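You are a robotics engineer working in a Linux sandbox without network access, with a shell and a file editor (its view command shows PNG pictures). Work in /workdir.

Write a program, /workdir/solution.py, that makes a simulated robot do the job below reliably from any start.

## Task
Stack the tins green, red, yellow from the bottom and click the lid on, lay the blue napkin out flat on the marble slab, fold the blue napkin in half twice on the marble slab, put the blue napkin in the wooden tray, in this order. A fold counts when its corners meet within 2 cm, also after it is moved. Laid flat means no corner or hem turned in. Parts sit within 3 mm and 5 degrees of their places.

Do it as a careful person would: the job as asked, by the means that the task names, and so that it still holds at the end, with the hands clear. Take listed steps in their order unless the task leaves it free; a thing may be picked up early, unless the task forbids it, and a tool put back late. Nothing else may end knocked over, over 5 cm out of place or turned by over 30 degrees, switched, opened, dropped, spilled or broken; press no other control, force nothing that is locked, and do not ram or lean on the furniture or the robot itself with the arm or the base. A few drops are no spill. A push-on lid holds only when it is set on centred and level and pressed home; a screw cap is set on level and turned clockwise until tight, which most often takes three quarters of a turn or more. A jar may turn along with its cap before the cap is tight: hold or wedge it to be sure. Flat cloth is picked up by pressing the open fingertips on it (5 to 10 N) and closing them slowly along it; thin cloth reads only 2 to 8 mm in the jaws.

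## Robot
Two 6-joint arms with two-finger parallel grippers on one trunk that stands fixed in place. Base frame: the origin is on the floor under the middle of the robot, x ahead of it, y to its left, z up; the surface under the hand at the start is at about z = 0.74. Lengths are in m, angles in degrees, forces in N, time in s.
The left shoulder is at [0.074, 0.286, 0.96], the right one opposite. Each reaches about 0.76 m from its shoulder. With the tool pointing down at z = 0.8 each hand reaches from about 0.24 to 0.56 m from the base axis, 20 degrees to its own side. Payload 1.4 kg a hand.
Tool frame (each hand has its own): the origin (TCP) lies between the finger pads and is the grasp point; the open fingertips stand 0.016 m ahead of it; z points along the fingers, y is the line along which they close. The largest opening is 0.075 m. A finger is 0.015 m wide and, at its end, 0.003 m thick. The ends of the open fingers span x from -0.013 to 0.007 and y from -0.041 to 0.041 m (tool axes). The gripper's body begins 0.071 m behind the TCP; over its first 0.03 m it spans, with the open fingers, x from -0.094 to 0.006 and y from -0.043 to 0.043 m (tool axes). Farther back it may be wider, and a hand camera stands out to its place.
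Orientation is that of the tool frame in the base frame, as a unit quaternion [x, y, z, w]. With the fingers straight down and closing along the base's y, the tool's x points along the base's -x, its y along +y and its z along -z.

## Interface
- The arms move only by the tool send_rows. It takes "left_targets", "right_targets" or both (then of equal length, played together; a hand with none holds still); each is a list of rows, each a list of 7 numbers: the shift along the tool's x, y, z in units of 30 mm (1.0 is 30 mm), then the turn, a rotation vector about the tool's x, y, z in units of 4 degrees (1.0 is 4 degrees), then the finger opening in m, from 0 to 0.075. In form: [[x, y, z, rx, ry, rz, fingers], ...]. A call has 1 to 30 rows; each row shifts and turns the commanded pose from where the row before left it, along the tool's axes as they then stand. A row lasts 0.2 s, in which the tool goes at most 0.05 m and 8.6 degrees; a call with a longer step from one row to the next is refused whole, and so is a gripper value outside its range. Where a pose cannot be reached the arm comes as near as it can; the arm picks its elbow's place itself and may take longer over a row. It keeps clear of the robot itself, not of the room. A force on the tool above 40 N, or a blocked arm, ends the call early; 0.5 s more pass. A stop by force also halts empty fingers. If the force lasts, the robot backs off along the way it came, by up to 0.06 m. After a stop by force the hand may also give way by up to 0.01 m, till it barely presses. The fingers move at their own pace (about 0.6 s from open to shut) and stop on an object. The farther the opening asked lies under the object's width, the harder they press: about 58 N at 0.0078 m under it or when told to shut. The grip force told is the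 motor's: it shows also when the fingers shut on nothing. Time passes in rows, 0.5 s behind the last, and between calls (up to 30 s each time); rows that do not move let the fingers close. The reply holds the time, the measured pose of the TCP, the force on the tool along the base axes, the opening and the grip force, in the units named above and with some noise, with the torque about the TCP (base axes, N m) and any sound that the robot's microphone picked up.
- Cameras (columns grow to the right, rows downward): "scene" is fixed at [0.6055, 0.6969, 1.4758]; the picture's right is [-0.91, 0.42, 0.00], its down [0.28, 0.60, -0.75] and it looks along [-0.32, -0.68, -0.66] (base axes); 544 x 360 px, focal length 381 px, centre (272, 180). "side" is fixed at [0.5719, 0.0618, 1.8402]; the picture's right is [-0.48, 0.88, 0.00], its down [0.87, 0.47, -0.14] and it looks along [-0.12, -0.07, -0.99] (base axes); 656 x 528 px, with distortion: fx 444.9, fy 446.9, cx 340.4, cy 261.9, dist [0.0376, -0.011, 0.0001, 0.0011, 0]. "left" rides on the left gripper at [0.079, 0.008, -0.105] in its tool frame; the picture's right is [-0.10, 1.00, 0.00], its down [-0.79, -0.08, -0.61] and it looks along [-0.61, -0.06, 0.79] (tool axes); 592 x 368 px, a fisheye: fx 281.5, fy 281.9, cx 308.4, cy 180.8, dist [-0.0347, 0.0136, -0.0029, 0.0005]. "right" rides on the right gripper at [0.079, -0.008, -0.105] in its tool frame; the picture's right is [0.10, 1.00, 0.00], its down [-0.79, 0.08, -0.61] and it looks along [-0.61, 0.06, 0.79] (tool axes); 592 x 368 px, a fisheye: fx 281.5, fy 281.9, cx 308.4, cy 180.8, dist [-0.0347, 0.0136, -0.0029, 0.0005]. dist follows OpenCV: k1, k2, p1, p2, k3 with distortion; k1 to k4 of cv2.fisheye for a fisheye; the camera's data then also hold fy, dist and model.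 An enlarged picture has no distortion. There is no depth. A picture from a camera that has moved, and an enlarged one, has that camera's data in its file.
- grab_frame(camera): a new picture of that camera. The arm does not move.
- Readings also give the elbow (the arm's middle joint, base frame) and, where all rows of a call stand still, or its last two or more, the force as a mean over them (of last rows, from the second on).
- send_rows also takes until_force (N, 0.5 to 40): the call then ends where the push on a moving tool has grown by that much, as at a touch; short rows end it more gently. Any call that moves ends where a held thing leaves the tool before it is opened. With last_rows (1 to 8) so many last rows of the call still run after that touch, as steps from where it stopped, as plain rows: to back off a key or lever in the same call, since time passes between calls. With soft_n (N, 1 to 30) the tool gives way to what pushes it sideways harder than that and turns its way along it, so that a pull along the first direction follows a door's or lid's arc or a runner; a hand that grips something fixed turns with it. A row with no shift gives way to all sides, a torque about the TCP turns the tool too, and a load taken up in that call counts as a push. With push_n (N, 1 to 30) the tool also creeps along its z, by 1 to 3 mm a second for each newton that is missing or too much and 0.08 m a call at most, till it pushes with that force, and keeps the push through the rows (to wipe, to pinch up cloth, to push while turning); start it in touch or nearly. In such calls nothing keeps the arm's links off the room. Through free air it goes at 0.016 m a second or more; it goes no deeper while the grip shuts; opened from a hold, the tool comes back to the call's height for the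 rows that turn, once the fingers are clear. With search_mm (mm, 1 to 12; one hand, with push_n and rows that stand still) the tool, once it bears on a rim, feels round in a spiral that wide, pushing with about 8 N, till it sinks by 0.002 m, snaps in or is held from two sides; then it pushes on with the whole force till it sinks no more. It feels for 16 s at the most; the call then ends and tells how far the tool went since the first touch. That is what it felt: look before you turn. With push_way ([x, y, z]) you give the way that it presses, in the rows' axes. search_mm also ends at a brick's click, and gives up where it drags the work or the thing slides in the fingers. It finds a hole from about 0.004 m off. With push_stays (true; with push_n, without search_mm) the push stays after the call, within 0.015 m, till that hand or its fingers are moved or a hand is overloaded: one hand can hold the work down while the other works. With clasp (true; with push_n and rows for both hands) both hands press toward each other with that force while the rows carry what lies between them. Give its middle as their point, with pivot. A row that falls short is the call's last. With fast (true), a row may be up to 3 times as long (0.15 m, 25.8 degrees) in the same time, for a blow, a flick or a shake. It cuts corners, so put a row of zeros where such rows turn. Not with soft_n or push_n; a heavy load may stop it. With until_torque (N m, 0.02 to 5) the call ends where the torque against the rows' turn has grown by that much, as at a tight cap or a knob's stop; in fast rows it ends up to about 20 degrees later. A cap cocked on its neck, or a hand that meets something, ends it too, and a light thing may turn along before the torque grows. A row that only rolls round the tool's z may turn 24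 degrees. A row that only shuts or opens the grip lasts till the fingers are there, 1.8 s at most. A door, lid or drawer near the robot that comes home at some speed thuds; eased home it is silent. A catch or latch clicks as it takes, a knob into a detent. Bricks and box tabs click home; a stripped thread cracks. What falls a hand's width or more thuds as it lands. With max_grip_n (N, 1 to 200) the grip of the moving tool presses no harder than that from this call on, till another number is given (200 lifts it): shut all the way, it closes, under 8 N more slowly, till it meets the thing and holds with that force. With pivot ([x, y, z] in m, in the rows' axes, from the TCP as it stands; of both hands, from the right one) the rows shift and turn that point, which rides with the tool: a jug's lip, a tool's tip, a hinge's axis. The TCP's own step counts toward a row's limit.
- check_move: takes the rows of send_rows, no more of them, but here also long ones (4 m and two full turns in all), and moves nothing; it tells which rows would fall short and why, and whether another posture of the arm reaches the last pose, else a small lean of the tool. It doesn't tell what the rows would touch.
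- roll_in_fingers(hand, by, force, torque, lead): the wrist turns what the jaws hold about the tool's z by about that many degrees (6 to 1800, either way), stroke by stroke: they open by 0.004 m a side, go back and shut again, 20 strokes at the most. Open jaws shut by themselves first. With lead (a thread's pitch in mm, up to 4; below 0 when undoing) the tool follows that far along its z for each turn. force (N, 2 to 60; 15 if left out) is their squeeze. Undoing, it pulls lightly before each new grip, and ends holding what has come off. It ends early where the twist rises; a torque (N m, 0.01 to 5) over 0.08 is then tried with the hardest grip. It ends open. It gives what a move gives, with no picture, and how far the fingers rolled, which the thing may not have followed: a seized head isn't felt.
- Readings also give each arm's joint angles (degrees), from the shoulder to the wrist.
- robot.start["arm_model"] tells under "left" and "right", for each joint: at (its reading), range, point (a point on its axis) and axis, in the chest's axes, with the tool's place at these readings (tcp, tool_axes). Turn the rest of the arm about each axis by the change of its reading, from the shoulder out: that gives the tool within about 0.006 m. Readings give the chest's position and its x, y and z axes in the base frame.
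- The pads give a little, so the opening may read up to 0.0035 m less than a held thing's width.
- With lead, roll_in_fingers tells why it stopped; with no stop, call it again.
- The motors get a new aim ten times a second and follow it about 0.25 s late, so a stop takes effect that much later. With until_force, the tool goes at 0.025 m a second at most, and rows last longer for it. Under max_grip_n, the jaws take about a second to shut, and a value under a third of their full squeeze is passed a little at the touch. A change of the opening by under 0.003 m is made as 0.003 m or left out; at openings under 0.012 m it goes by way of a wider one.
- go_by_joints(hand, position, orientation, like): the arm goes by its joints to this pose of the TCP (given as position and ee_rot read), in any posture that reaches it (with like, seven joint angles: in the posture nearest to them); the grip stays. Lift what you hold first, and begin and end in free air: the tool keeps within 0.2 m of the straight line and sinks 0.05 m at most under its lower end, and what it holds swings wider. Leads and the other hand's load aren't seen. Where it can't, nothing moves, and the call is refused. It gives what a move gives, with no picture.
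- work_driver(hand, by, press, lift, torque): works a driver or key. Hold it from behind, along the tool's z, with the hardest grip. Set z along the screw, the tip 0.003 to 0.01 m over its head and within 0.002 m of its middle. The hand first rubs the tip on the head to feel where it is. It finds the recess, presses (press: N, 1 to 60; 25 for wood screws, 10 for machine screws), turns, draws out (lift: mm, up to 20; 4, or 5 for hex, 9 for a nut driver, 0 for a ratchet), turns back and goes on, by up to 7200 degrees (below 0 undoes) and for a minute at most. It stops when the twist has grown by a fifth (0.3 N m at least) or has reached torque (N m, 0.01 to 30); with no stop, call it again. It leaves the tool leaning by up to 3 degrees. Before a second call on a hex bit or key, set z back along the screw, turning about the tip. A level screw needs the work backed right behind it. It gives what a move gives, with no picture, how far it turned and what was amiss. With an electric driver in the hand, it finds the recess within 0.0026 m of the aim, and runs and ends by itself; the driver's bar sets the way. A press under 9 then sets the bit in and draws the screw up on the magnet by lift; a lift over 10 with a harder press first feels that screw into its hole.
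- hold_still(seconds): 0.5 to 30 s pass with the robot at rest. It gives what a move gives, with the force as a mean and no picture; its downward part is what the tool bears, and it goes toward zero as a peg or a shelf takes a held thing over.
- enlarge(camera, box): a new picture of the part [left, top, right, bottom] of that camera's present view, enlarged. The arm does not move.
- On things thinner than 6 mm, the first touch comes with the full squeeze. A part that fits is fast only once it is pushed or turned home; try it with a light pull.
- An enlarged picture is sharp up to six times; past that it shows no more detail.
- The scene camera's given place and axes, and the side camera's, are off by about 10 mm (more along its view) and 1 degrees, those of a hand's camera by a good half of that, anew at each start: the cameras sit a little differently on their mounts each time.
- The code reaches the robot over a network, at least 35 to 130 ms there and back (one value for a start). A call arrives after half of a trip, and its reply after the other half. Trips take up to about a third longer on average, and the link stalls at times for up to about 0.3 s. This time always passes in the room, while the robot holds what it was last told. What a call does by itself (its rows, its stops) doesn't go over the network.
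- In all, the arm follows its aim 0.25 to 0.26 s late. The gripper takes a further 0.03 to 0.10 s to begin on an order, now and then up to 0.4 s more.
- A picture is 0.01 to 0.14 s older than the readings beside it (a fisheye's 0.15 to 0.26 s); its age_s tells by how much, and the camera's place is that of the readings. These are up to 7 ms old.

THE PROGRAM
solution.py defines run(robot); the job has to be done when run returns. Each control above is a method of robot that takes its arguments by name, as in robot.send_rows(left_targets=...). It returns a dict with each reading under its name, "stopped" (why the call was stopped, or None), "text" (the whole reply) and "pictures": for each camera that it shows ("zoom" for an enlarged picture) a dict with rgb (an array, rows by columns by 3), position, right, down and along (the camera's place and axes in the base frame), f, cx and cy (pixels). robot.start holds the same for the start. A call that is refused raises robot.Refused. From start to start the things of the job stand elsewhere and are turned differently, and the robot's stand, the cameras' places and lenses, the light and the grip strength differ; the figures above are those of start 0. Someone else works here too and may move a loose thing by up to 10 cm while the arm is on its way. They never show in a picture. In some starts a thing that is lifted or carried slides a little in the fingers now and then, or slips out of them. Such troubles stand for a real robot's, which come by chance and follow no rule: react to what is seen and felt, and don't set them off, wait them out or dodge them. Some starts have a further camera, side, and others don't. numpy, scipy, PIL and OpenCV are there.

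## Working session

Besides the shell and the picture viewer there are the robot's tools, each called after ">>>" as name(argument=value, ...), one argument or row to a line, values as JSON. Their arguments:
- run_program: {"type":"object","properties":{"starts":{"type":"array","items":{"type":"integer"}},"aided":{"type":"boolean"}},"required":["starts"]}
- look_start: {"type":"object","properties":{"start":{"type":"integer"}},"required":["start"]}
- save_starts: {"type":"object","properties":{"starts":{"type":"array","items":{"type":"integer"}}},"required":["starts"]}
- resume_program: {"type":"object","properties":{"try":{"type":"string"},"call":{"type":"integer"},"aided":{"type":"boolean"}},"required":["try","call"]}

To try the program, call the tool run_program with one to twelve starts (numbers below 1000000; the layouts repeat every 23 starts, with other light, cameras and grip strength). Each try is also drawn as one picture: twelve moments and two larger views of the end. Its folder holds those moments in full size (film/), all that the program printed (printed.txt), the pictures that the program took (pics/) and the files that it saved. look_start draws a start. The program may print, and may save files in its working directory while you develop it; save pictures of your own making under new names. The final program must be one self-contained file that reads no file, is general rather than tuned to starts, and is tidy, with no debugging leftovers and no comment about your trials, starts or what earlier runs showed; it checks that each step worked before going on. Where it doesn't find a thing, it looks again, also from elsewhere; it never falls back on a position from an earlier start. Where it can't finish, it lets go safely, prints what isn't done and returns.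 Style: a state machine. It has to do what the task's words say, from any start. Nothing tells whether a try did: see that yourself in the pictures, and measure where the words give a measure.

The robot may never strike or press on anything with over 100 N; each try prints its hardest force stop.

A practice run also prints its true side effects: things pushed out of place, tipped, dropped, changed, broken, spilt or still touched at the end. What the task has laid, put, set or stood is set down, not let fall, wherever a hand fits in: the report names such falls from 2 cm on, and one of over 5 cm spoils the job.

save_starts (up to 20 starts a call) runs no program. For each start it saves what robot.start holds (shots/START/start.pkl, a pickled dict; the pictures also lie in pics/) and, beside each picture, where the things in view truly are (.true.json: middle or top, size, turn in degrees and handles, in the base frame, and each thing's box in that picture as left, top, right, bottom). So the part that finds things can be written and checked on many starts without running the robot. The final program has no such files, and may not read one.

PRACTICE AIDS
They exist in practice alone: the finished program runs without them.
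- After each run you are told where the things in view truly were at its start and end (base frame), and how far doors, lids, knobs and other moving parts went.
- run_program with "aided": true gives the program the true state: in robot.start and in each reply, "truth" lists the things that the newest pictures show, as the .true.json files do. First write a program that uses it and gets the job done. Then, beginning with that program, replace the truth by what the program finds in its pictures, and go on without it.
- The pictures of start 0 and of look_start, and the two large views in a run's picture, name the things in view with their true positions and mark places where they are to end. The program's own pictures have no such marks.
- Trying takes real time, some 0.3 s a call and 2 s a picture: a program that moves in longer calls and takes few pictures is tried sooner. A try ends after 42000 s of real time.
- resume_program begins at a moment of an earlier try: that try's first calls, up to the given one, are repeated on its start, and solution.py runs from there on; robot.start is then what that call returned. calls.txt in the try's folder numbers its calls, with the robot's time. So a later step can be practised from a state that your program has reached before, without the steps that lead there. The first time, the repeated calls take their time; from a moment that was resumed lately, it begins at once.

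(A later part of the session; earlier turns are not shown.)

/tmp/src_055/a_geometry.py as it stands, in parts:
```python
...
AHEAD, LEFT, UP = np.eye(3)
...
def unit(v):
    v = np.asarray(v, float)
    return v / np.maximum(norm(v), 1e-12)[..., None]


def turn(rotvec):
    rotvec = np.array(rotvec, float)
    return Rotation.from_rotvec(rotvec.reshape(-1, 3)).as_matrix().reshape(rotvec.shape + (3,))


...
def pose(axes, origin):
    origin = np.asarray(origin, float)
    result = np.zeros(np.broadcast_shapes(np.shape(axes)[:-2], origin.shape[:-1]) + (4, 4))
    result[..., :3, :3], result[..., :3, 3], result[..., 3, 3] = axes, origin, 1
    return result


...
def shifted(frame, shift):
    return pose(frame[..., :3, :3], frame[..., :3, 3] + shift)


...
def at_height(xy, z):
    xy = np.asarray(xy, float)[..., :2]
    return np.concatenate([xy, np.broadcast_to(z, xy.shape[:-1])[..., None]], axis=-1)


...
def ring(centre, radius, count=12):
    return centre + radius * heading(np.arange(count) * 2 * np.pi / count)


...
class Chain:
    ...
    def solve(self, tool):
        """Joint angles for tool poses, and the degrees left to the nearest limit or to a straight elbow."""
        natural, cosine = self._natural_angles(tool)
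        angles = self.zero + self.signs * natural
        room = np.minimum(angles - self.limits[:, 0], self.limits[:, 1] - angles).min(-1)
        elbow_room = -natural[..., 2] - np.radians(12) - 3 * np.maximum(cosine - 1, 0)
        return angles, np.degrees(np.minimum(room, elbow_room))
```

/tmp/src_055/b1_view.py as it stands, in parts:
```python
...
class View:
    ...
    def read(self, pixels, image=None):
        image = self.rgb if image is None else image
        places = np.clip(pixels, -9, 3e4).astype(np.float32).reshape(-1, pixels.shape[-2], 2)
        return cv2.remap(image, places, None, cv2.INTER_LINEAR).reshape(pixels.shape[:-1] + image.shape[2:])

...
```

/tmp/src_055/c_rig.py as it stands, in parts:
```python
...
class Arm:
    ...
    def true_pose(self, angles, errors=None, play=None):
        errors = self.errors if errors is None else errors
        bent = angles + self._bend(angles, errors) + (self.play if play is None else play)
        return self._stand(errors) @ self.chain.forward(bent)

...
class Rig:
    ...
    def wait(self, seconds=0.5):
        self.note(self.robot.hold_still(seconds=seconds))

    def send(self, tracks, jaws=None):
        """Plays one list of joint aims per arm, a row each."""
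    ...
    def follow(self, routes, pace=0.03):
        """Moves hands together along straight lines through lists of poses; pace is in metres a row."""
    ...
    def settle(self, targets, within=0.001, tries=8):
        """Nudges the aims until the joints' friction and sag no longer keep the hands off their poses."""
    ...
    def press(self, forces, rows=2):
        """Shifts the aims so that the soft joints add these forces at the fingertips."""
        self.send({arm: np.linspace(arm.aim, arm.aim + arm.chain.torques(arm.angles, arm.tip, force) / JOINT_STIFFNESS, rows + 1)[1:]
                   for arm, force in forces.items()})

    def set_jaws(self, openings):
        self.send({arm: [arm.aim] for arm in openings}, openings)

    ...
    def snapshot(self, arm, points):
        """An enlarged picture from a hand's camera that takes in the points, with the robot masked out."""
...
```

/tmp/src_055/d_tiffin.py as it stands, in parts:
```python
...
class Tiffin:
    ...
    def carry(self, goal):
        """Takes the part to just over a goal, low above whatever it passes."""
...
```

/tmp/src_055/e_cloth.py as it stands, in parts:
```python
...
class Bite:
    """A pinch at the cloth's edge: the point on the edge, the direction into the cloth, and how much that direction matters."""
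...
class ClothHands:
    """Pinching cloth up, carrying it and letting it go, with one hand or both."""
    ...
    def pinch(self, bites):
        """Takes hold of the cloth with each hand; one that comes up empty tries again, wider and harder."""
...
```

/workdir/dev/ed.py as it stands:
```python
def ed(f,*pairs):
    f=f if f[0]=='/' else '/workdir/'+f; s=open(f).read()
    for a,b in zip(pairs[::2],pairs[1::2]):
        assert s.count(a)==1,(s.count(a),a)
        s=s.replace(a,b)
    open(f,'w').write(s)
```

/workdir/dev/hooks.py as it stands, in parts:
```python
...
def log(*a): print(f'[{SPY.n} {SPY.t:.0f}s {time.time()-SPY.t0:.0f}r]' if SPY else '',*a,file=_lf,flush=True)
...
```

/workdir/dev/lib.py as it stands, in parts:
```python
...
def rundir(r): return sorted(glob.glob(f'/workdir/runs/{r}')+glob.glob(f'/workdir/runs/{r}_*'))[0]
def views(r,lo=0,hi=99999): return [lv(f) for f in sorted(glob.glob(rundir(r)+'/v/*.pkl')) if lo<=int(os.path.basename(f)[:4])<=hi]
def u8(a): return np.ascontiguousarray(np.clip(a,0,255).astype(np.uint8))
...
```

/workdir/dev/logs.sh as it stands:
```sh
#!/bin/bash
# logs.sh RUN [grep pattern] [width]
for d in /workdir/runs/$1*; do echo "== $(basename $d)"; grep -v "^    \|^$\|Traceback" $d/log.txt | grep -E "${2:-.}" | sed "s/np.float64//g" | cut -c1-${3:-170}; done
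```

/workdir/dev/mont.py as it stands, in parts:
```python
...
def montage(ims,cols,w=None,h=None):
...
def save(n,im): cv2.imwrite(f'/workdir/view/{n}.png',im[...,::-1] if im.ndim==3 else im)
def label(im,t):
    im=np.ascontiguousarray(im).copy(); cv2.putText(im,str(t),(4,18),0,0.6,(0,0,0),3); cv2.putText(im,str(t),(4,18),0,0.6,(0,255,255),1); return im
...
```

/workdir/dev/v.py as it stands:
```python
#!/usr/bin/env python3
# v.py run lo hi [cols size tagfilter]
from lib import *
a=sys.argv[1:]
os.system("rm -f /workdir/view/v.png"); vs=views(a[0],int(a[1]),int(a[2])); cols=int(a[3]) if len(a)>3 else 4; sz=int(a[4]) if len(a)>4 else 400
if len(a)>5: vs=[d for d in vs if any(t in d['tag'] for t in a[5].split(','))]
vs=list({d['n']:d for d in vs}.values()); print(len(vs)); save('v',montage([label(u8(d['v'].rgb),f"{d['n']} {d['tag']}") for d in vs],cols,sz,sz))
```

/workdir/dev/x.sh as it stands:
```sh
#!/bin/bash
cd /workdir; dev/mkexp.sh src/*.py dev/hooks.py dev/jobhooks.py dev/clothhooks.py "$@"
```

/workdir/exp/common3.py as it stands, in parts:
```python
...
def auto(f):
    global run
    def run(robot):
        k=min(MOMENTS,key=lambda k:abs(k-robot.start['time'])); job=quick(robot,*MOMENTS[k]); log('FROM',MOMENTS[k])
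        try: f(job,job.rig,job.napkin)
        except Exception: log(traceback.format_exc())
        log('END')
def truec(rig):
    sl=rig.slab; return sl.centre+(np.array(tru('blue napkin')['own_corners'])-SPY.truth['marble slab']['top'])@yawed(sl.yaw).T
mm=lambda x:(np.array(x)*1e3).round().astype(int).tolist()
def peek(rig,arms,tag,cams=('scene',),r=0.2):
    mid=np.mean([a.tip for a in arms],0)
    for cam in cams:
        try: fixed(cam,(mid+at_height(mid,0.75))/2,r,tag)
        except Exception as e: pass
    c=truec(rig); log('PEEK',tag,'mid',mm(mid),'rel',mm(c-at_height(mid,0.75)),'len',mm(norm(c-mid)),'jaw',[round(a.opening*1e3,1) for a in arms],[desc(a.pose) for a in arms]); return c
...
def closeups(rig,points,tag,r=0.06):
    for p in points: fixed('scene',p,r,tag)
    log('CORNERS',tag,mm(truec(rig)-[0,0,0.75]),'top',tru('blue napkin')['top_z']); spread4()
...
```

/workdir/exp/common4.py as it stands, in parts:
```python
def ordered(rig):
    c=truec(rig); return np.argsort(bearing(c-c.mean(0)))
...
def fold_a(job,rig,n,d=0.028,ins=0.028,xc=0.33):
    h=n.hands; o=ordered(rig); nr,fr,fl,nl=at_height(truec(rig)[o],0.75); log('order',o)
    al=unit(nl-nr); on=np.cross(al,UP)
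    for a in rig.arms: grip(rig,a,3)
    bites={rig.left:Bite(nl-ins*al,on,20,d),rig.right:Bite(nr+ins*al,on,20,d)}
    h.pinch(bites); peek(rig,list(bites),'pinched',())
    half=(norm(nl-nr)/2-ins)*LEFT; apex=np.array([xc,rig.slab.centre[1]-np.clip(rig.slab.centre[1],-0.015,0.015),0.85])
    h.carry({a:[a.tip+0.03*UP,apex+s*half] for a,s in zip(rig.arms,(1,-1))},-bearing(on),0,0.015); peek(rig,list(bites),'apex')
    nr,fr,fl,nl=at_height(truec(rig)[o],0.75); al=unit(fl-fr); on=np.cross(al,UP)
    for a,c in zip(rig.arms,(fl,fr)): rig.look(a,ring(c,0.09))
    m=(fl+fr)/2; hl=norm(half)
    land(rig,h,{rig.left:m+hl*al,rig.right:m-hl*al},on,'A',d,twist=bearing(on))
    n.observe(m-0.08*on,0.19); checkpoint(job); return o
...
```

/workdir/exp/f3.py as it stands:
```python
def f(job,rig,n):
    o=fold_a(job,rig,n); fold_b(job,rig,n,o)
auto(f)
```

```bash
cd /workdir/dev && ./logs.sh 056 . 270; python3 - <<'EOF'
import re
s=open('v.py').read()
s=s.replace("print(len(vs));","vs=list({d['n']:d for d in vs}.values()); print(len(vs));")
open('v.py','w').write(s)
EOF
python3 v.py 056 0 999 5 380
```

```text
== 056_start15
21:36:08
[286 381s 0r] FROM ('054_start15', 286, 286)
[286 381s 0r] order [3 2 1 0]
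[300 422s 86r]   REPLY send_rows stopped in row 6 (left hand): the held thing left the tool; the commanded pose is now the measured one ['stopped in row 6 (left hand): the held thing left the tool; the commanded pose is now the measured one'] [-25.0, 7.2, 0.0, 151.5, 12
  File "solution.py", line 2209, in run
  File "solution.py", line 2295, in f
  File "solution.py", line 2279, in fold_a
  File "solution.py", line 2122, in _pn
  File "solution.py", line 1506, in pinch
  File "solution.py", line 2043, in g
  File "solution.py", line 1525, in rub
  File "solution.py", line 868, in swing
  File "solution.py", line 858, in send
<run_path>.Setback: the arm was stopped: stopped in row 6 (left hand): the held thing left the tool; the commanded pose is now the measured one
[300 422s 86r] END
0Traceback (most recent call last):
  File "/workdir/dev/v.py", line 7, in <module>
    vs=list({d['n']:d for d in vs}.values()); print(len(vs)); save('v',montage([label(u8(d['v'].rgb),f"{d['n']} {d['tag']}") for d in vs],cols,sz,sz))
                                                              ~~~~^^^^^^^^^^^^^^^^^^^^^^^^^^^^^^^^^^^^^^^^^^^^^^^^^^^^^^^^^^^^^^^^^^^^^^^^^^^^^^^^^^^^
  File "/workdir/dev/mont.py", line 13, in save
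    def save(n,im): cv2.imwrite(f'/workdir/view/{n}.png',im[...,::-1] if im.ndim==3 else im)
                    ~~~~~~~~~~~^^^^^^^^^^^^^^^^^^^^^^^^^^^^^^^^^^^^^^^^^^^^^^^^^^^^^^^^^^^^^
cv2.error: OpenCV(4.12.0) /io/opencv/modules/imgcodecs/src/loadsave.cpp:1146: error: (-215:Assertion failed) !_img.empty() in function 'imwrite'
```

View /workdir/view/v.png

```text
The path /workdir/view/v.png does not exist. Please provide a valid path.
```

```bash
cd /workdir && tail -16 runs/056_start15/calls.txt | cut -c1-200; sed -n 287,303p runs/055_start15/calls.txt | cut -c1-200; ls runs/056_start15
```

```text
285 381.1 s hold_still
286 381.2 s enlarge
287 382.0 s send_rows
288 382.8 s send_rows
289 386.4 s send_rows
290 388.7 s send_rows
291 393.9 s send_rows
292 394.7 s send_rows
293 396.1 s send_rows
294 396.9 s send_rows
295 397.7 s send_rows
296 398.5 s send_rows
297 399.7 s send_rows
298 418.4 s send_rows
299 419.1 s send_rows
300 421.7 s send_rows
287 381.3 s grab_frame
288 381.4 s enlarge
289 382.2 s send_rows
290 385.9 s send_rows
291 388.2 s send_rows
292 393.3 s send_rows
293 394.1 s send_rows
294 395.5 s send_rows
295 396.3 s send_rows
296 397.1 s send_rows
297 397.8 s send_rows
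298 399.1 s send_rows
299 408.4 s send_rows
300 409.2 s send_rows
301 411.0 s send_rows
302 411.1 s enlarge
303 415.1 s send_rows
calls.txt
film
film.png
log.txt
pics
printed.txt
solution.py
```

```bash
cd /workdir && sed -i 's/    for a in rig.arms: grip(rig,a,3)/    for a,g in zip(rig.arms,GRIPS): grip(rig,a,g)/' exp/common4.py && sed -i '1i GRIPS=(8,200)' exp/f3.py && dev/x.sh exp/common2.py exp/common3.py exp/common4.py exp/f3.py && python3 -c "import solution"
```

```text
(no output)
```

>>> resume_program(
  try="054_start15",
  call=286,
  aided=true,
)

```text
start 15: the program ran to its end; ended at 474 s after 74 calls; force stops 0; side effects: none; picture: runs/057_start15/film.png
truly, at the start (base frame, m): green tiffin tin middle [0.295, 0.54, 0.763], turned -90.0 degrees; red tiffin tin middle [0.307, 0.056, 0.763], turned -113.0 degrees; yellow tiffin tin middle [0.277, 0.66, 0.763], turned 119.0 degrees; tiffin lid middle [0.272, -0.083, 0.754], turned 131.0 degrees; blue napkin middle [0.556, 0.024, 0.76], its own corners [[0.559, 0.053, 0.741], [0.631, -0.002, 0.742], [0.59, 0.061, 0.778], [0.464, 0.024, 0.741]], 21% lying open; marble slab top [0.41, 0.29, 0.75], turned -90.0 degrees; lunch tray top [0.468, 0.6, 0.745], turned -89.0 degrees; wooden tray middle [0.468, 0.6, 0.751], turned -89.0 degrees
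truly, at the end (base frame, m): green tiffin tin middle [0.295, 0.54, 0.763], turned -90.0 degrees; red tiffin tin middle [0.295, 0.541, 0.803], turned -43.0 degrees; yellow tiffin tin middle [0.295, 0.542, 0.843], turned 121.0 degrees; tiffin lid middle [0.295, 0.542, 0.874], turned -148.0 degrees; blue napkin middle [0.465, 0.219, 0.756], its own corners [[0.528, 0.157, 0.775], [0.517, 0.167, 0.774], [0.538, 0.14, 0.751], [0.534, 0.139, 0.763]], 26% lying open; marble slab top [0.41, 0.29, 0.75], turned -90.0 degrees; lunch tray top [0.468, 0.6, 0.745], turned -89.0 degrees
```

```bash
cd /workdir/dev && ./logs.sh 057 . 270; python3 v.py 057 0 999 5 380
```

```text
== 057_start15
21:39:01
[286 381s 0r] FROM ('054_start15', 286, 286)
[286 381s 0r] order [3 2 1 0]
[300 407s 57r]   drawn [0.038 0.   ] 9 [('left', 0.0018, [-1.0, -4.0, 4.0]), ('right', 0.0018, [1.0, 2.0, 4.0])]
[300 407s 57r] PEEK pinched mid [261, 289, 757] rel [[-28, 125, 14], [272, 168, 1], [295, -136, 1], [2, -146, 19]] len [128, 320, 325, 146] jaw [1.8, 1.8] ['yaw 93 z [-0.03  0.39 -0.92]', 'yaw 94 z [-0.02  0.31 -0.95]']
[303 410s 74r] PEEK apex mid [328, 280, 854] rel [[-9, 129, 109], [196, 168, 1], [228, -131, 1], [-14, -145, 117]] len [130, 278, 283, 146] jaw [1.8, 1.8] ['yaw 89 z [ 0.01  0.39 -0.92]', 'yaw 91 z [ 0.01  0.33 -0.94]']
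[313 421s 124r] PEEK A landed mid [512, 295, 760] rel [[-27, 122, 15], [14, 153, 1], [42, -155, 1], [3, -151, 13]] len [125, 154, 161, 151] jaw [1.8, 1.8] ['yaw 95 z [-0.04  0.38 -0.92]', 'yaw 104 z [ 0.33  0.5  -0.8 ]']
[313 421s 124r] TIPS [[-28, -4, 9], [-28, -2, 11]]
[325 428s 150r] CORNERS A released [[528, 437, 7], [529, 441, 1], [539, 130, 1], [527, 133, 22]] top 0.772
[325 428s 150r] SPREAD4 [7.0, 307.0, 304.0, 311.0, 309.0, 24.0]
[329 438s 159r]   seen fold_a 1 share 0.52 hem [0.327] open 0.49
[339 453s 203r]   drawn [0.038 0.   ] 9 [('left', 0.0021, [-0.0, -4.0, 4.0])]
[340 453s 203r] PEEK pinched mid [469, 425, 754] rel [[48, 5, 18], [47, -3, 1], [70, -283, 1], [58, -281, 21]] len [50, 47, 292, 287] jaw [2.1] ['yaw 1 z [-0.01 -0.02 -1.  ]']
[344 458s 230r] PEEK apex mid [471, 294, 853] rel [[48, 8, 118], [34, 32, 92], [68, -152, 1], [57, -151, 19]] len [51, 48, 195, 182] jaw [2.1] ['yaw 0 z [-0.   -0.01 -1.  ]']
[350 464s 253r] PEEK B landed mid [473, 170, 765] rel [[48, 5, 34], [26, 34, 25], [66, -28, 1], [59, -28, 17]] len [52, 44, 73, 65] jaw [2.1] ['yaw 0 z [-0.   -0.01 -1.  ]']
[350 464s 253r] TIPS [[0, 28, 15]]
[357 469s 270r] CORNERS B released [[529, 159, 25], [518, 169, 24], [539, 142, 1], [535, 141, 13]] top 0.789
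[357 469s 270r] SPREAD4 [15.0, 31.0, 22.0, 41.0, 35.0, 13.0]
[360 474s 274r]   seen fold_b 1 share 0.27 hem [0.167] open 0.26
[360 474s 274r] END
20
```

View /workdir/view/v.png

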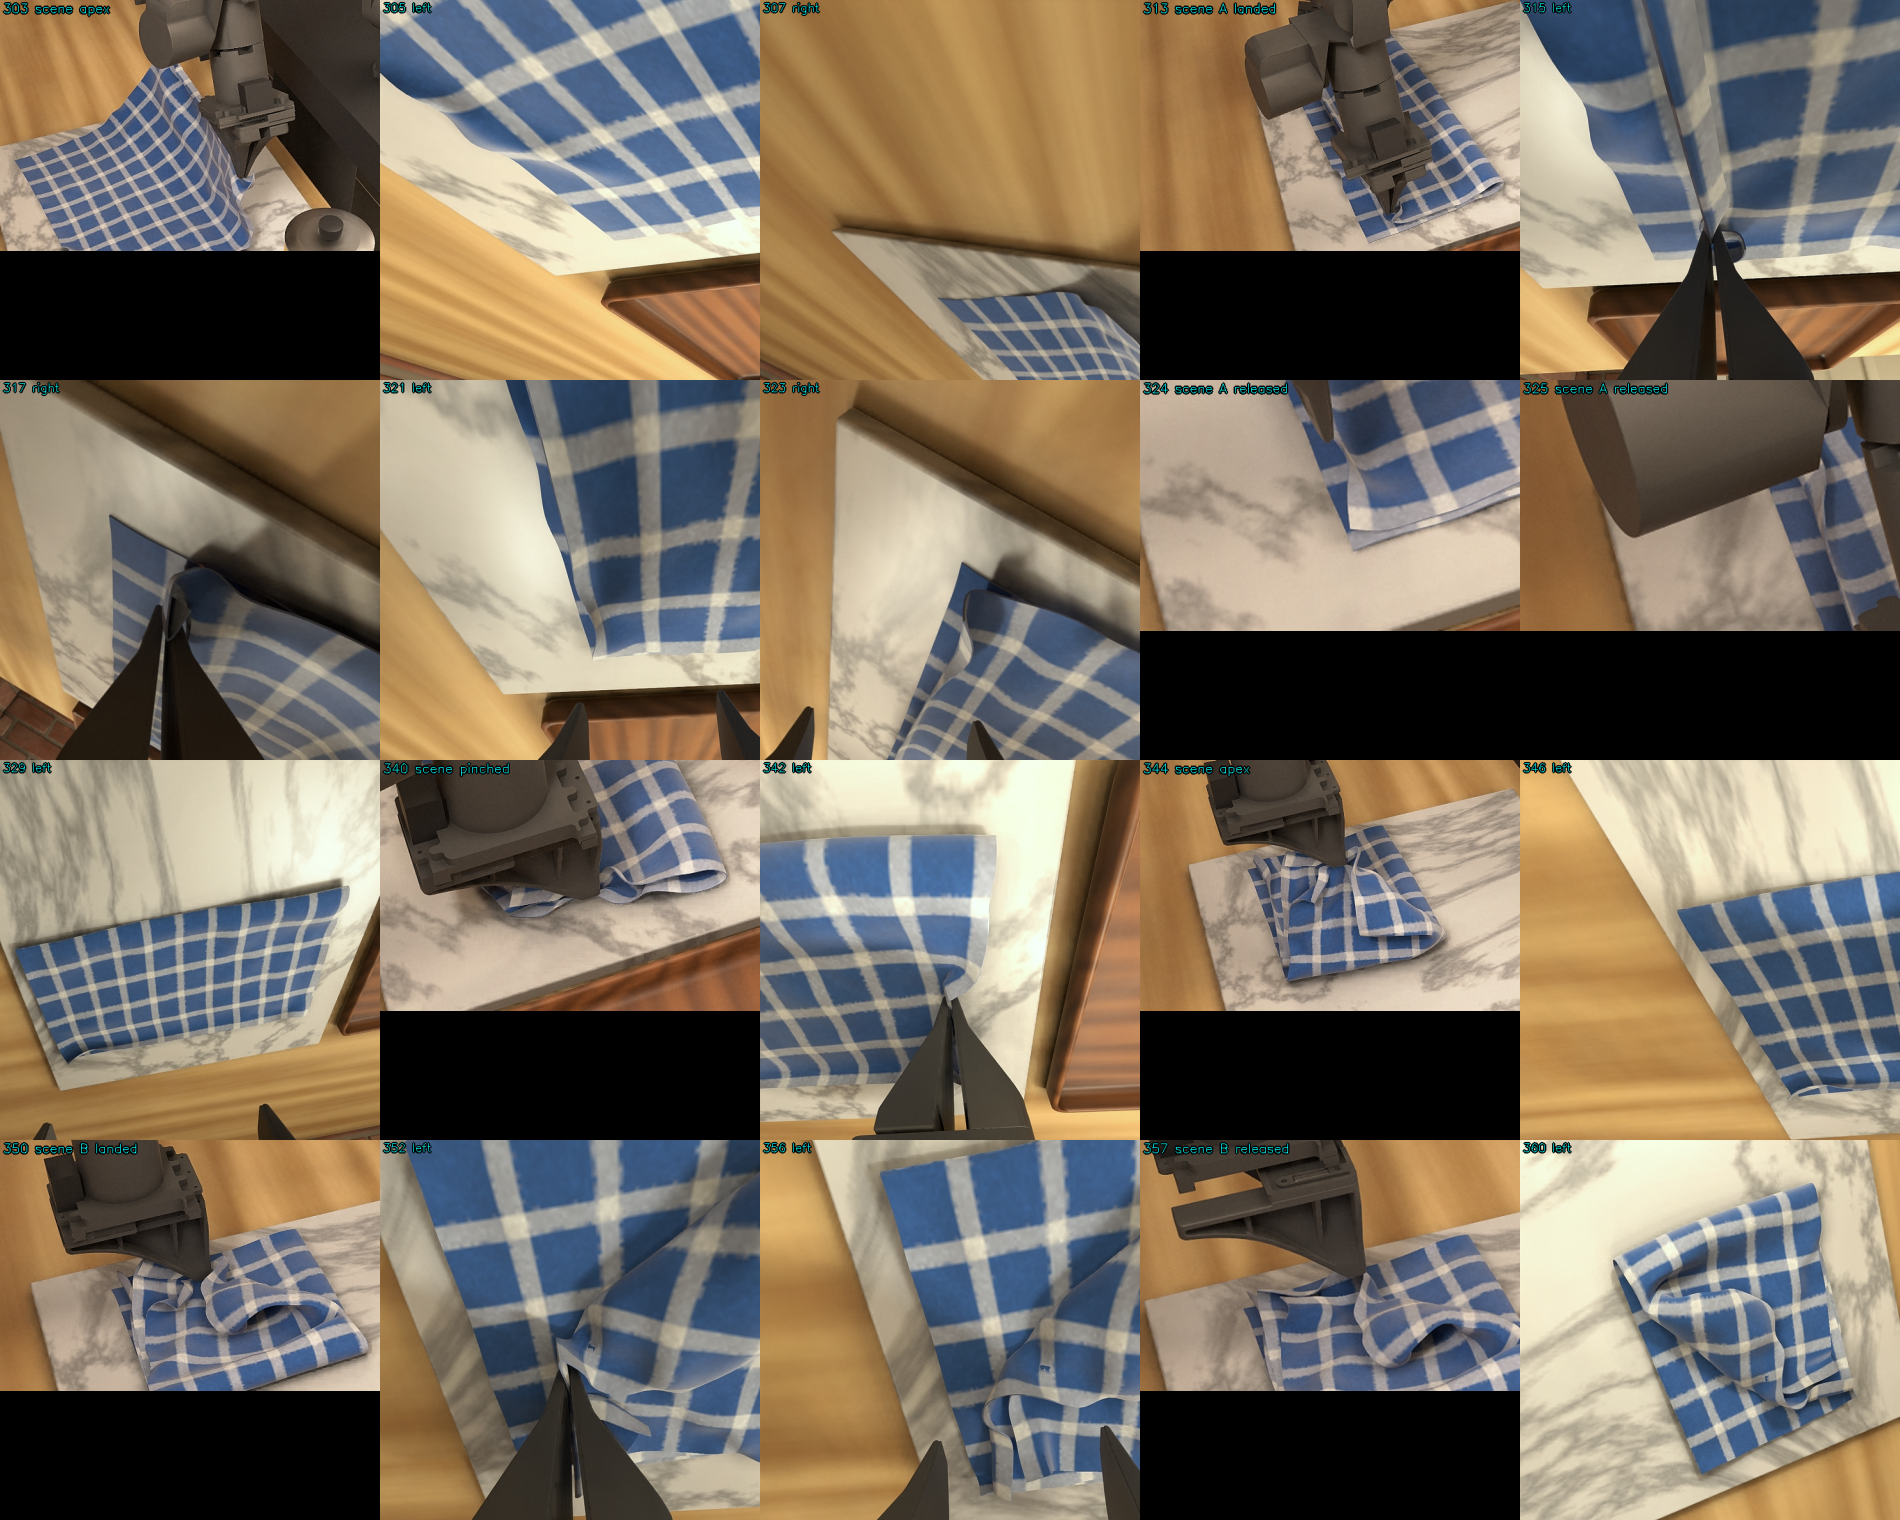

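```bash
cd /workdir && cat >> exp/common4.py <<'EOF'
def wipe(rig,goals,on,tag,back=0.045,z=0.006,force=6):
    R={a:a.pose[:3,:3] for a in goals}
    P=lambda u,z:{a:pose(R[a],at_height(goals[a]+u*on,0.75+z)) for a in goals}
    rig.set_jaws(dict.fromkeys(goals,0.0))
    rig.follow({a:[P(-back,0.04)[a],P(-back,z+0.002)[a]] for a in goals},0.015); rig.settle(P(-back,z),0.0012,3)
    rig.follow({a:[p] for a,p in P(-0.008,z).items()},0.005); rig.settle(P(-0.008,z),0.0012,2)
    rig.press({a:-force*UP for a in goals},3); log('WIPED',tag,mm(truec(rig)-[0,0,0.75]),[mm(a.tip-goals[a]) for a in goals])
    rig.follow({a:[P(-0.008,z+0.002)[a],P(-0.02,0.05)[a]] for a in goals},0.015)
    rig.set_jaws(dict.fromkeys(goals,0.06))
    for a in goals: rig.snapshot(a,ring(goals[a],0.08))
    closeups(rig,[],tag+' wiped')
def case():
    p='/tmp/case'; k=int(open(p).read()); open(p,'w').write(str(k+1)); log('CASE',k,CASES[k]); return CASES[k]
EOF
cat > exp/f4.py <<'EOF'
CASES=[((200,8),0.028,0.028),((200,200),0.058,0.028),((200,200),0.04,0.018)]
def f(job,rig,n):
    global GRIPS
    k=int(os.getcwd().split('/runs/')[1][:3])-58; GRIPS,ins,d=CASES[k]; log('CASE',CASES[k])
    n.observe=lambda *a:None; globals()['checkpoint']=lambda j:None
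    o=fold_a(job,rig,n,d,ins,0.31)
    wipe(rig,{a:a.tip+d*AHEAD for a in rig.arms},AHEAD,'A')
auto(f)
EOF
dev/x.sh exp/common2.py exp/common3.py exp/common4.py exp/f4.py && python3 -c "import solution"
```

```text
(no output)
```

>>> resume_program(
  try="054_start15",
  call=286,
  aided=true,
)

```text
start 15: the program ran to its end; ended at 465 s after 63 calls; force stops 0; side effects: none; picture: runs/058_start15/film.png
truly, at the start (base frame, m): green tiffin tin middle [0.295, 0.54, 0.763], turned -90.0 degrees; red tiffin tin middle [0.307, 0.056, 0.763], turned -113.0 degrees; yellow tiffin tin middle [0.277, 0.66, 0.763], turned 119.0 degrees; tiffin lid middle [0.272, -0.083, 0.754], turned 131.0 degrees; blue napkin middle [0.556, 0.024, 0.76], its own corners [[0.559, 0.053, 0.741], [0.631, -0.002, 0.742], [0.59, 0.061, 0.778], [0.464, 0.024, 0.741]], 21% lying open; marble slab top [0.41, 0.29, 0.75], turned -90.0 degrees; lunch tray top [0.468, 0.6, 0.745], turned -89.0 degrees; wooden tray middle [0.468, 0.6, 0.751], turned -89.0 degrees
truly, at the end (base frame, m): green tiffin tin middle [0.295, 0.54, 0.763], turned -90.0 degrees; red tiffin tin middle [0.295, 0.541, 0.803], turned -43.0 degrees; yellow tiffin tin middle [0.295, 0.542, 0.843], turned 121.0 degrees; tiffin lid middle [0.295, 0.542, 0.874], turned -148.0 degrees; blue napkin middle [0.477, 0.283, 0.752], its own corners [[0.499, 0.435, 0.755], [0.524, 0.451, 0.751], [0.574, 0.146, 0.751], [0.542, 0.145, 0.779]], 48% lying open; marble slab top [0.41, 0.29, 0.75], turned -90.0 degrees; lunch tray top [0.468, 0.6, 0.745], turned -89.0 degrees; wooden tray middle [0.468, 0.6, 0.751], turned -89.0 degrees
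```

>>> resume_program(
  try="054_start15",
  call=286,
  aided=true,
)

```text
start 15: the program ran to its end; ended at 450 s after 54 calls; force stops 0; side effects: none; picture: runs/059_start15/film.png
truly, at the start (base frame, m): green tiffin tin middle [0.295, 0.54, 0.763], turned -90.0 degrees; red tiffin tin middle [0.307, 0.056, 0.763], turned -113.0 degrees; yellow tiffin tin middle [0.277, 0.66, 0.763], turned 119.0 degrees; tiffin lid middle [0.272, -0.083, 0.754], turned 131.0 degrees; blue napkin middle [0.556, 0.024, 0.76], its own corners [[0.559, 0.053, 0.741], [0.631, -0.002, 0.742], [0.59, 0.061, 0.778], [0.464, 0.024, 0.741]], 21% lying open; marble slab top [0.41, 0.29, 0.75], turned -90.0 degrees; lunch tray top [0.468, 0.6, 0.745], turned -89.0 degrees; wooden tray middle [0.468, 0.6, 0.751], turned -89.0 degrees
truly, at the end (base frame, m): green tiffin tin middle [0.295, 0.54, 0.763], turned -90.0 degrees; red tiffin tin middle [0.295, 0.541, 0.803], turned -43.0 degrees; yellow tiffin tin middle [0.295, 0.542, 0.843], turned 121.0 degrees; tiffin lid middle [0.295, 0.542, 0.874], turned -148.0 degrees; blue napkin middle [0.464, 0.282, 0.753], its own corners [[0.531, 0.438, 0.755], [0.526, 0.447, 0.751], [0.549, 0.135, 0.751], [0.541, 0.129, 0.759]], 49% lying open; marble slab top [0.41, 0.29, 0.75], turned -90.0 degrees; lunch tray top [0.468, 0.6, 0.745], turned -89.0 degrees; wooden tray middle [0.468, 0.6, 0.751], turned -89.0 degrees
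```

>>> resume_program(
  try="054_start15",
  call=286,
  aided=true,
)

```text
start 15: the program ran to its end; ended at 416 s after 14 calls; force stops 0; side effects: lunch napkin is still touched; picture: runs/060_start15/film.png
truly, at the start (base frame, m): green tiffin tin middle [0.295, 0.54, 0.763], turned -90.0 degrees; red tiffin tin middle [0.307, 0.056, 0.763], turned -113.0 degrees; yellow tiffin tin middle [0.277, 0.66, 0.763], turned 119.0 degrees; tiffin lid middle [0.272, -0.083, 0.754], turned 131.0 degrees; blue napkin middle [0.556, 0.024, 0.76], its own corners [[0.559, 0.053, 0.741], [0.631, -0.002, 0.742], [0.59, 0.061, 0.778], [0.464, 0.024, 0.741]], 21% lying open; marble slab top [0.41, 0.29, 0.75], turned -90.0 degrees; lunch tray top [0.468, 0.6, 0.745], turned -89.0 degrees; wooden tray middle [0.468, 0.6, 0.751], turned -89.0 degrees
truly, at the end (base frame, m): green tiffin tin middle [0.295, 0.54, 0.763], turned -90.0 degrees; red tiffin tin middle [0.295, 0.541, 0.803], turned -43.0 degrees; yellow tiffin tin middle [0.295, 0.542, 0.843], turned 121.0 degrees; tiffin lid middle [0.295, 0.542, 0.874], turned -148.0 degrees; blue napkin middle [0.397, 0.289, 0.751], its own corners [[0.234, 0.437, 0.751], [0.545, 0.45, 0.751], [0.56, 0.146, 0.751], [0.251, 0.125, 0.751]], 97% lying open; marble slab top [0.41, 0.29, 0.75], turned -90.0 degrees; lunch tray top [0.468, 0.6, 0.745], turned -89.0 degrees; wooden tray middle [0.468, 0.6, 0.751], turned -89.0 degrees
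```

```bash
cd /workdir/dev && for r in 058 059 060; do ./logs.sh $r "CASE|PEEK|CORNERS|WIPED|Setb|Error" 200; done; cat > vv.py <<'EOF'
#!/usr/bin/env python3
# vv.py runs(comma) slice cols size [tags]
from lib import *
a=sys.argv[1:]; os.system("rm -f /workdir/view/v.png"); ims=[]
for r in sorted(sum([glob.glob(f'/workdir/runs/{x}')+glob.glob(f'/workdir/runs/{x}_*') for x in a[0].split(',')],[])):
    r=os.path.basename(r); fs=sorted(glob.glob(rundir(r)+'/v/*.pkl'))[-int(os.environ.get('LAST',60)):]
    vs=[d for d in map(lv,fs) if len(a)<5 or any(t in d['tag'] for t in a[4].split(','))]
    ims+=[label(cv2.resize(u8(d['v'].rgb),None,fx=int(a[3])/max(d['v'].size),fy=int(a[3])/max(d['v'].size),interpolation=cv2.INTER_AREA),f"{r.replace('_start','/')} {d['n']} {d['tag']}") for d in eval(f'vs[{a[1]}]')]
print(len(ims)); save('v',montage(ims,int(a[2]),int(a[3]),max(i.shape[0] for i in ims)))
EOF
python3 vv.py 058,059,060 -6: 6 300
```

```text
== 058_start15
[286 381s 0r] CASE ((200, 8), 0.028, 0.028)
[309 423s 106r] PEEK pinched mid [261, 289, 757] rel [[-23, 142, 1], [261, 170, 1], [293, -135, 1], [1, -149, 20]] len [144, 312, 322, 150] jaw [1.8, 2.1] ['yaw 94 z [-0.03  0.4  -0.91]', 'yaw 94 z [-
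[312 426s 118r] PEEK apex mid [308, 280, 850] rel [[-1, 146, 88], [204, 171, 1], [241, -128, 1], [-15, -150, 111]] len [146, 284, 290, 151] jaw [1.8, 2.1] ['yaw 83 z [ 0.05  0.41 -0.91]', 'yaw 90 z [-
[322 436s 168r] PEEK A landed mid [503, 299, 763] rel [[-27, 143, 3], [9, 154, 1], [45, -149, 1], [3, -154, 18]] len [146, 155, 156, 154] jaw [1.8, 2.1] ['yaw 90 z [ 0.    0.42 -0.91]', 'yaw 103 z [ 0
[334 444s 198r] CORNERS A released [[477, 441, 10], [512, 453, 1], [538, 147, 1], [501, 146, 26]] top 0.776
[343 458s 244r] WIPED A [[509, 438, 3], [524, 453, 1], [577, 149, 1], [555, 159, 27]] [[-8, 0, -47], [-7, 2, -52]]
[349 465s 259r] CORNERS A wiped [[499, 437, 5], [524, 453, 1], [575, 148, 1], [543, 147, 29]] top 0.779
== 059_start15
[286 381s 0r] CASE ((200, 200), 0.058, 0.028)
[300 412s 78r] PEEK pinched mid [259, 289, 756] rel [[-29, 130, 12], [275, 164, 1], [294, -139, 1], [-12, -135, 9]] len [133, 320, 325, 136] jaw [2.4, 2.1] ['yaw -86 z [-0.01  0.09 -1.  ]', 'yaw 94 z 
[303 415s 92r] PEEK apex mid [308, 280, 851] rel [[-16, 132, 107], [215, 166, 1], [240, -134, 1], [-25, -135, 106]] len [133, 290, 292, 137] jaw [2.4, 2.1] ['yaw -90 z [ 0.    0.09 -1.  ]', 'yaw 90 z 
[313 425s 136r] PEEK A landed mid [508, 294, 760] rel [[-32, 128, 23], [17, 158, 1], [41, -148, 1], [-25, -130, 16]] len [132, 159, 154, 133] jaw [2.4, 2.1] ['yaw -86 z [-0.02  0.09 -1.  ]', 'yaw 103 
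[325 433s 166r] CORNERS A released [[529, 438, 12], [526, 449, 1], [529, 139, 1], [518, 136, 15]] top 0.769
[334 444s 199r] WIPED A [[531, 440, 3], [526, 450, 1], [552, 139, 1], [544, 131, 3]] [[-9, 0, -47], [-10, 0, -56]]
[340 450s 213r] CORNERS A wiped [[531, 440, 5], [526, 449, 1], [550, 137, 1], [542, 131, 9]] top 0.766
== 060_start15
[286 381s 0r] CASE ((200, 200), 0.04, 0.018)
<run_path>.Setback: the arm was stopped: stopped in row 6 (left hand): the held thing left the tool; the commanded pose is now the measured one
12
```

View /workdir/view/v.png

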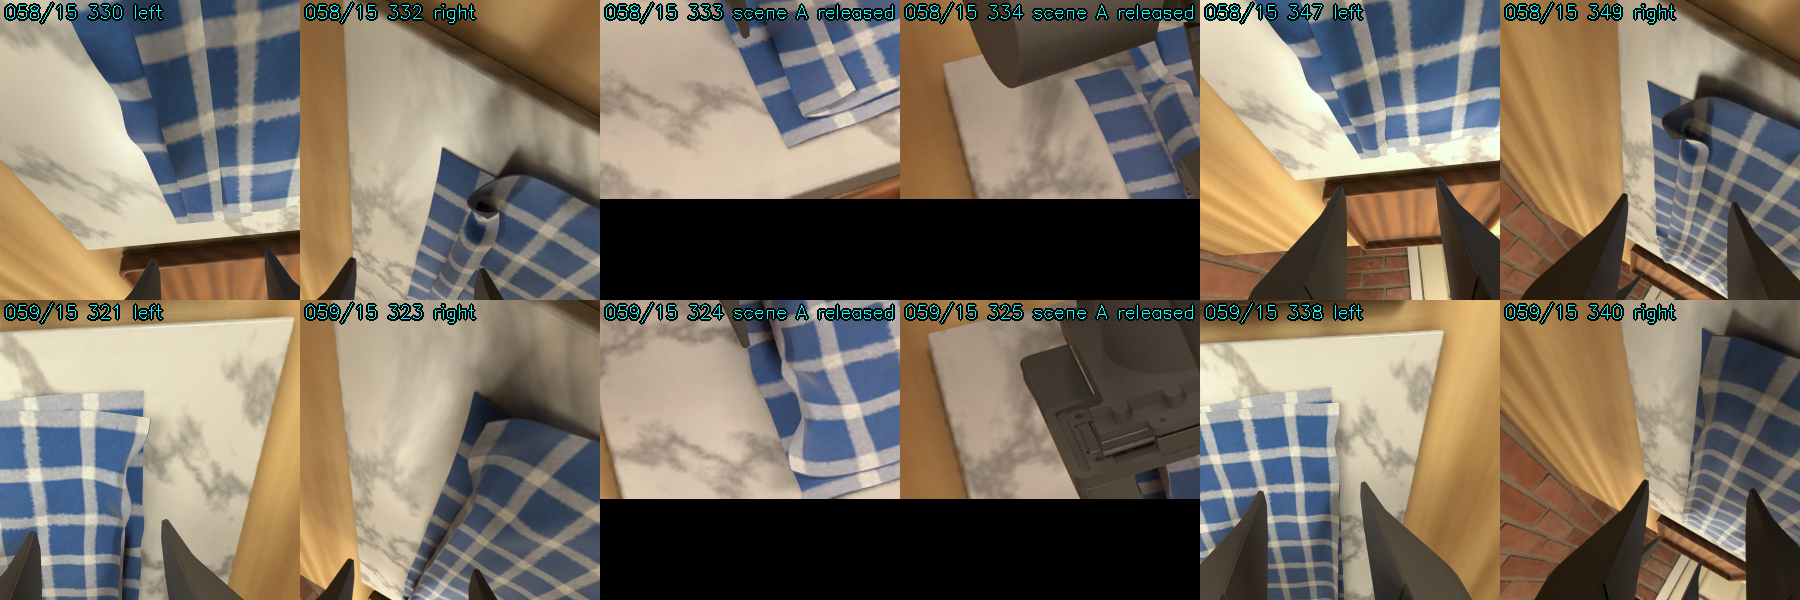

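```bash
cd /workdir && cat >> exp/common4.py <<'EOF'
def runno(): return int(os.getcwd().split('/runs/')[1][:3])
def let_out(rig,arms,on,w=0.05,up=0.04):
    T={}
    for a in arms:
        p=a.true_pose(a.aim); y=p[:3,1]*np.sign(p[:3,1]@on)
        T[a]=a.solve(shifted(p,np.linspace(0,w/2,4)[1:,None]*y))[0]
    rig.send(T,dict.fromkeys(arms,np.linspace(0,w,4)[1:]))
    rig.follow({a:[shifted(a.pose,up*UP)] for a in arms},0.02)
EOF
cat > exp/f5.py <<'EOF'
def f(job,rig,n):
    k=runno()-61; h=n.hands; o=ordered(rig); nr,fr,fl,nl=at_height(truec(rig)[o],0.75)
    al=unit(nl-nr); on=np.cross(al,UP); ins=0.028
    bites={rig.left:Bite(nl-ins*al,on,20),rig.right:Bite(nr+ins*al,on,20)}
    h.pinch(bites); peek(rig,list(bites),'pinched',())
    rig.follow({a:[shifted(a.pose,x*on+z*UP) for x,z in((0.01,0.03),(0.06,0.05),(0.11,0.03),(0.125,0.007))] for a in bites},0.03); peek(rig,list(bites),'landed',())
    for a in rig.arms[::[1,-1][k]]:
        t=a.tip; let_out(rig,[a],on); i=o[3 if a is rig.left else 0]
        for w in (0,4,25):
            if w: rig.wait(w)
            rig.snapshot(a,ring(t,0.07)); log('CORNER',a.name,mm(truec(rig)[i]-at_height(t,0.75)))
auto(f)
EOF
dev/x.sh exp/common2.py exp/common3.py exp/common4.py exp/f5.py && python3 -c "import solution"
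```

```text
(no output)
```

>>> resume_program(
  try="054_start15",
  call=286,
  aided=true,
)

```text
start 15: the program ran to its end; ended at 419 s after 19 calls; force stops 0; side effects: lunch napkin is still touched; picture: runs/061_start15/film.png
truly, at the start (base frame, m): green tiffin tin middle [0.295, 0.54, 0.763], turned -90.0 degrees; red tiffin tin middle [0.307, 0.056, 0.763], turned -113.0 degrees; yellow tiffin tin middle [0.277, 0.66, 0.763], turned 119.0 degrees; tiffin lid middle [0.272, -0.083, 0.754], turned 131.0 degrees; blue napkin middle [0.556, 0.024, 0.76], its own corners [[0.559, 0.053, 0.741], [0.631, -0.002, 0.742], [0.59, 0.061, 0.778], [0.464, 0.024, 0.741]], 21% lying open; marble slab top [0.41, 0.29, 0.75], turned -90.0 degrees; lunch tray top [0.468, 0.6, 0.745], turned -89.0 degrees; wooden tray middle [0.468, 0.6, 0.751], turned -89.0 degrees
truly, at the end (base frame, m): green tiffin tin middle [0.295, 0.54, 0.763], turned -90.0 degrees; red tiffin tin middle [0.295, 0.541, 0.803], turned -43.0 degrees; yellow tiffin tin middle [0.295, 0.542, 0.843], turned 121.0 degrees; tiffin lid middle [0.295, 0.542, 0.874], turned -148.0 degrees; blue napkin middle [0.383, 0.292, 0.752], its own corners [[0.235, 0.432, 0.751], [0.52, 0.461, 0.751], [0.552, 0.157, 0.751], [0.258, 0.139, 0.76]], 92% lying open; marble slab top [0.41, 0.29, 0.75], turned -90.0 degrees; lunch tray top [0.468, 0.6, 0.745], turned -89.0 degrees; wooden tray middle [0.468, 0.6, 0.751], turned -89.0 degrees
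```

>>> resume_program(
  try="054_start15",
  call=286,
  aided=true,
)

```text
start 15: the program ran to its end; ended at 415 s after 19 calls; force stops 0; side effects: lunch napkin is still touched; picture: runs/062_start15/film.png
truly, at the start (base frame, m): green tiffin tin middle [0.295, 0.54, 0.763], turned -90.0 degrees; red tiffin tin middle [0.307, 0.056, 0.763], turned -113.0 degrees; yellow tiffin tin middle [0.277, 0.66, 0.763], turned 119.0 degrees; tiffin lid middle [0.272, -0.083, 0.754], turned 131.0 degrees; blue napkin middle [0.556, 0.024, 0.76], its own corners [[0.559, 0.053, 0.741], [0.631, -0.002, 0.742], [0.59, 0.061, 0.778], [0.464, 0.024, 0.741]], 21% lying open; marble slab top [0.41, 0.29, 0.75], turned -90.0 degrees; lunch tray top [0.468, 0.6, 0.745], turned -89.0 degrees; wooden tray middle [0.468, 0.6, 0.751], turned -89.0 degrees
truly, at the end (base frame, m): green tiffin tin middle [0.295, 0.54, 0.763], turned -90.0 degrees; red tiffin tin middle [0.295, 0.541, 0.803], turned -43.0 degrees; yellow tiffin tin middle [0.295, 0.542, 0.843], turned 121.0 degrees; tiffin lid middle [0.295, 0.542, 0.874], turned -148.0 degrees; blue napkin middle [0.383, 0.29, 0.752], its own corners [[0.236, 0.43, 0.751], [0.517, 0.461, 0.751], [0.553, 0.157, 0.751], [0.262, 0.137, 0.77]], 92% lying open; marble slab top [0.41, 0.29, 0.75], turned -90.0 degrees; lunch tray top [0.468, 0.6, 0.745], turned -89.0 degrees; wooden tray middle [0.468, 0.6, 0.751], turned -89.0 degrees
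```

```bash
cd /workdir/dev && for r in 061 062; do ./logs.sh $r "CASE|PEEK|CORNER|WIPED|Setb|Error" 170; done; python3 vv.py 061,062 -6: 6 300
```

```text
== 061_start15
[305 419s 90r] PEEK pinched mid [260, 288, 756] rel [[-25, 146, 1], [260, 175, 1], [292, -129, 1], [-2, -147, 10]] len [148, 314, 319, 147] jaw [1.8, 1.0] ['yaw 94 z [-0.
<run_path>.Setback: the right arm cannot follow its way
== 062_start15
[305 415s 82r] PEEK pinched mid [261, 289, 758] rel [[-26, 143, 1], [256, 175, 1], [293, -129, 1], [2, -150, 20]] len [146, 310, 320, 150] jaw [1.8, 1.8] ['yaw 94 z [-0.0
<run_path>.Setback: the right arm cannot follow its way
0Traceback (most recent call last):
  File "/workdir/dev/vv.py", line 9, in <module>
    print(len(ims)); save('v',montage(ims,int(a[2]),int(a[3]),max(i.shape[0] for i in ims)))
                                                              ~~~^^^^^^^^^^^^^^^^^^^^^^^^^
ValueError: max() iterable argument is empty
```

View /workdir/view/v.png

```text
The path /workdir/view/v.png does not exist. Please provide a valid path.
```

```bash
cd /workdir && grep -h "drawn" runs/05[14]*/log.txt | grep "0.038" | sed "s/np.float64//g" | awk '{$1=$2=$3="";print}' | python3 -c "
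import sys,re,collections
C=collections.Counter()
for l in sys.stdin:
    m=re.findall(r\"'(left|right)', \(?([0-9.]+)\",l)
    for h,o in m: C[len(m),h,float(o)>0.0008]+=1
print(sorted(C.items()))"; grep -h "drawn\|REPLY" runs/05[5-9]*/log.txt runs/06*/log.txt | sed "s/np.float64//g" | cut -c1-150
```

```text
[((1, 'left', False), 2), ((1, 'left', True), 24), ((1, 'right', False), 1), ((1, 'right', True), 26), ((2, 'left', False), 2), ((2, 'left', True), 11), ((2, 'right', True), 13)]
[301 411s 58r]   drawn [0.038 0.   ] 9 [('left', 0.0018, [-3.0, -2.0, 3.0]), ('right', 0.0018, [2.0, 1.0, 3.0])]
[300 422s 86r]   REPLY send_rows stopped in row 6 (left hand): the held thing left the tool; the commanded pose is now the measured one ['stopped in r
[300 407s 57r]   drawn [0.038 0.   ] 9 [('left', 0.0018, [-1.0, -4.0, 4.0]), ('right', 0.0018, [1.0, 2.0, 4.0])]
[339 453s 203r]   drawn [0.038 0.   ] 9 [('left', 0.0021, [-0.0, -4.0, 4.0])]
[300 412s 59r]   drawn [0.038 0.   ] 9 [('left', 0.0, [0.0, -0.0, 6.0]), ('right', 0.0021, [0.0, -0.0, 4.0])]
[309 423s 106r]   drawn [0.046 0.   ] 11 [('left', 0.0018, [-0.0, -2.0, 4.0])]
[300 412s 78r]   drawn [0.038 0.   ] 9 [('left', 0.0024, [-2.0, -2.0, 4.0]), ('right', 0.0021, [-1.0, -0.0, 4.0])]
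[300 416s 65r]   REPLY send_rows stopped in row 6 (left hand): the held thing left the tool; the commanded pose is now the measured one ['stopped in r
[298 404s 42r]   drawn [0.038 0.   ] 9 [('left', 0.0, [-0.0, -0.0, 6.0]), ('right', 0.001, [3.0, -3.0, 2.0])]
[305 419s 90r]   drawn [0.046 0.   ] 11 [('left', 0.0018, [-3.0, -3.0, 4.0])]
[298 404s 44r]   drawn [0.038 0.   ] 9 [('left', 0.0, [-0.0, 0.0, 6.0]), ('right', 0.0018, [3.0, -1.0, 5.0])]
[305 415s 82r]   drawn [0.046 0.   ] 11 [('left', 0.0018, [-2.0, -2.0, 6.0])]
```

```bash
cd /workdir && cat >> exp/common4.py <<'EOF'
def dipped(deg):
    po=ClothHands.pinch_options
    def g(h,arm,bite,ob):
        p,c=po(h,arm,bite,ob); return pose(turn(np.radians(deg)*np.cross(bite.inward,UP))@p[:,:3,:3],p[:,:3,3]),c
    ClothHands.pinch_options=g
EOF
python3 - <<'EOF'
import sys; sys.path.insert(0,'dev')
from ed import ed
ed('exp/f5.py',"k=runno()-61;","dipped(3); k=runno()-63;","rig.follow({a:[shifted(a.pose,x*on+z*UP) for x,z in((0.01,0.03),(0.06,0.05),(0.11,0.03),(0.125,0.007))] for a in bites},0.03)","h.carry({a:[a.tip+x*on+z*UP for x,z in((0.01,0.03),(0.06,0.05),(0.11,0.03),(0.125,0.007))] for a in bites})")
EOF
dev/x.sh exp/common2.py exp/common3.py exp/common4.py exp/f5.py && python3 -c "import solution"
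```

```text
(no output)
```

>>> resume_program(
  try="054_start15",
  call=286,
  aided=true,
)

```text
start 15: the program ran to its end; ended at 459 s after 25 calls; force stops 0; side effects: none; picture: runs/063_start15/film.png
truly, at the start (base frame, m): green tiffin tin middle [0.295, 0.54, 0.763], turned -90.0 degrees; red tiffin tin middle [0.307, 0.056, 0.763], turned -113.0 degrees; yellow tiffin tin middle [0.277, 0.66, 0.763], turned 119.0 degrees; tiffin lid middle [0.272, -0.083, 0.754], turned 131.0 degrees; blue napkin middle [0.556, 0.024, 0.76], its own corners [[0.559, 0.053, 0.741], [0.631, -0.002, 0.742], [0.59, 0.061, 0.778], [0.464, 0.024, 0.741]], 21% lying open; marble slab top [0.41, 0.29, 0.75], turned -90.0 degrees; lunch tray top [0.468, 0.6, 0.745], turned -89.0 degrees; wooden tray middle [0.468, 0.6, 0.751], turned -89.0 degrees
truly, at the end (base frame, m): green tiffin tin middle [0.295, 0.54, 0.763], turned -90.0 degrees; red tiffin tin middle [0.295, 0.541, 0.803], turned -43.0 degrees; yellow tiffin tin middle [0.295, 0.542, 0.843], turned 121.0 degrees; tiffin lid middle [0.295, 0.542, 0.874], turned -148.0 degrees; blue napkin middle [0.418, 0.297, 0.753], its own corners [[0.402, 0.448, 0.757], [0.526, 0.461, 0.751], [0.557, 0.155, 0.751], [0.431, 0.172, 0.77]], 66% lying open; marble slab top [0.41, 0.29, 0.75], turned -90.0 degrees; lunch tray top [0.468, 0.6, 0.745], turned -89.0 degrees; wooden tray middle [0.468, 0.6, 0.751], turned -89.0 degrees
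```

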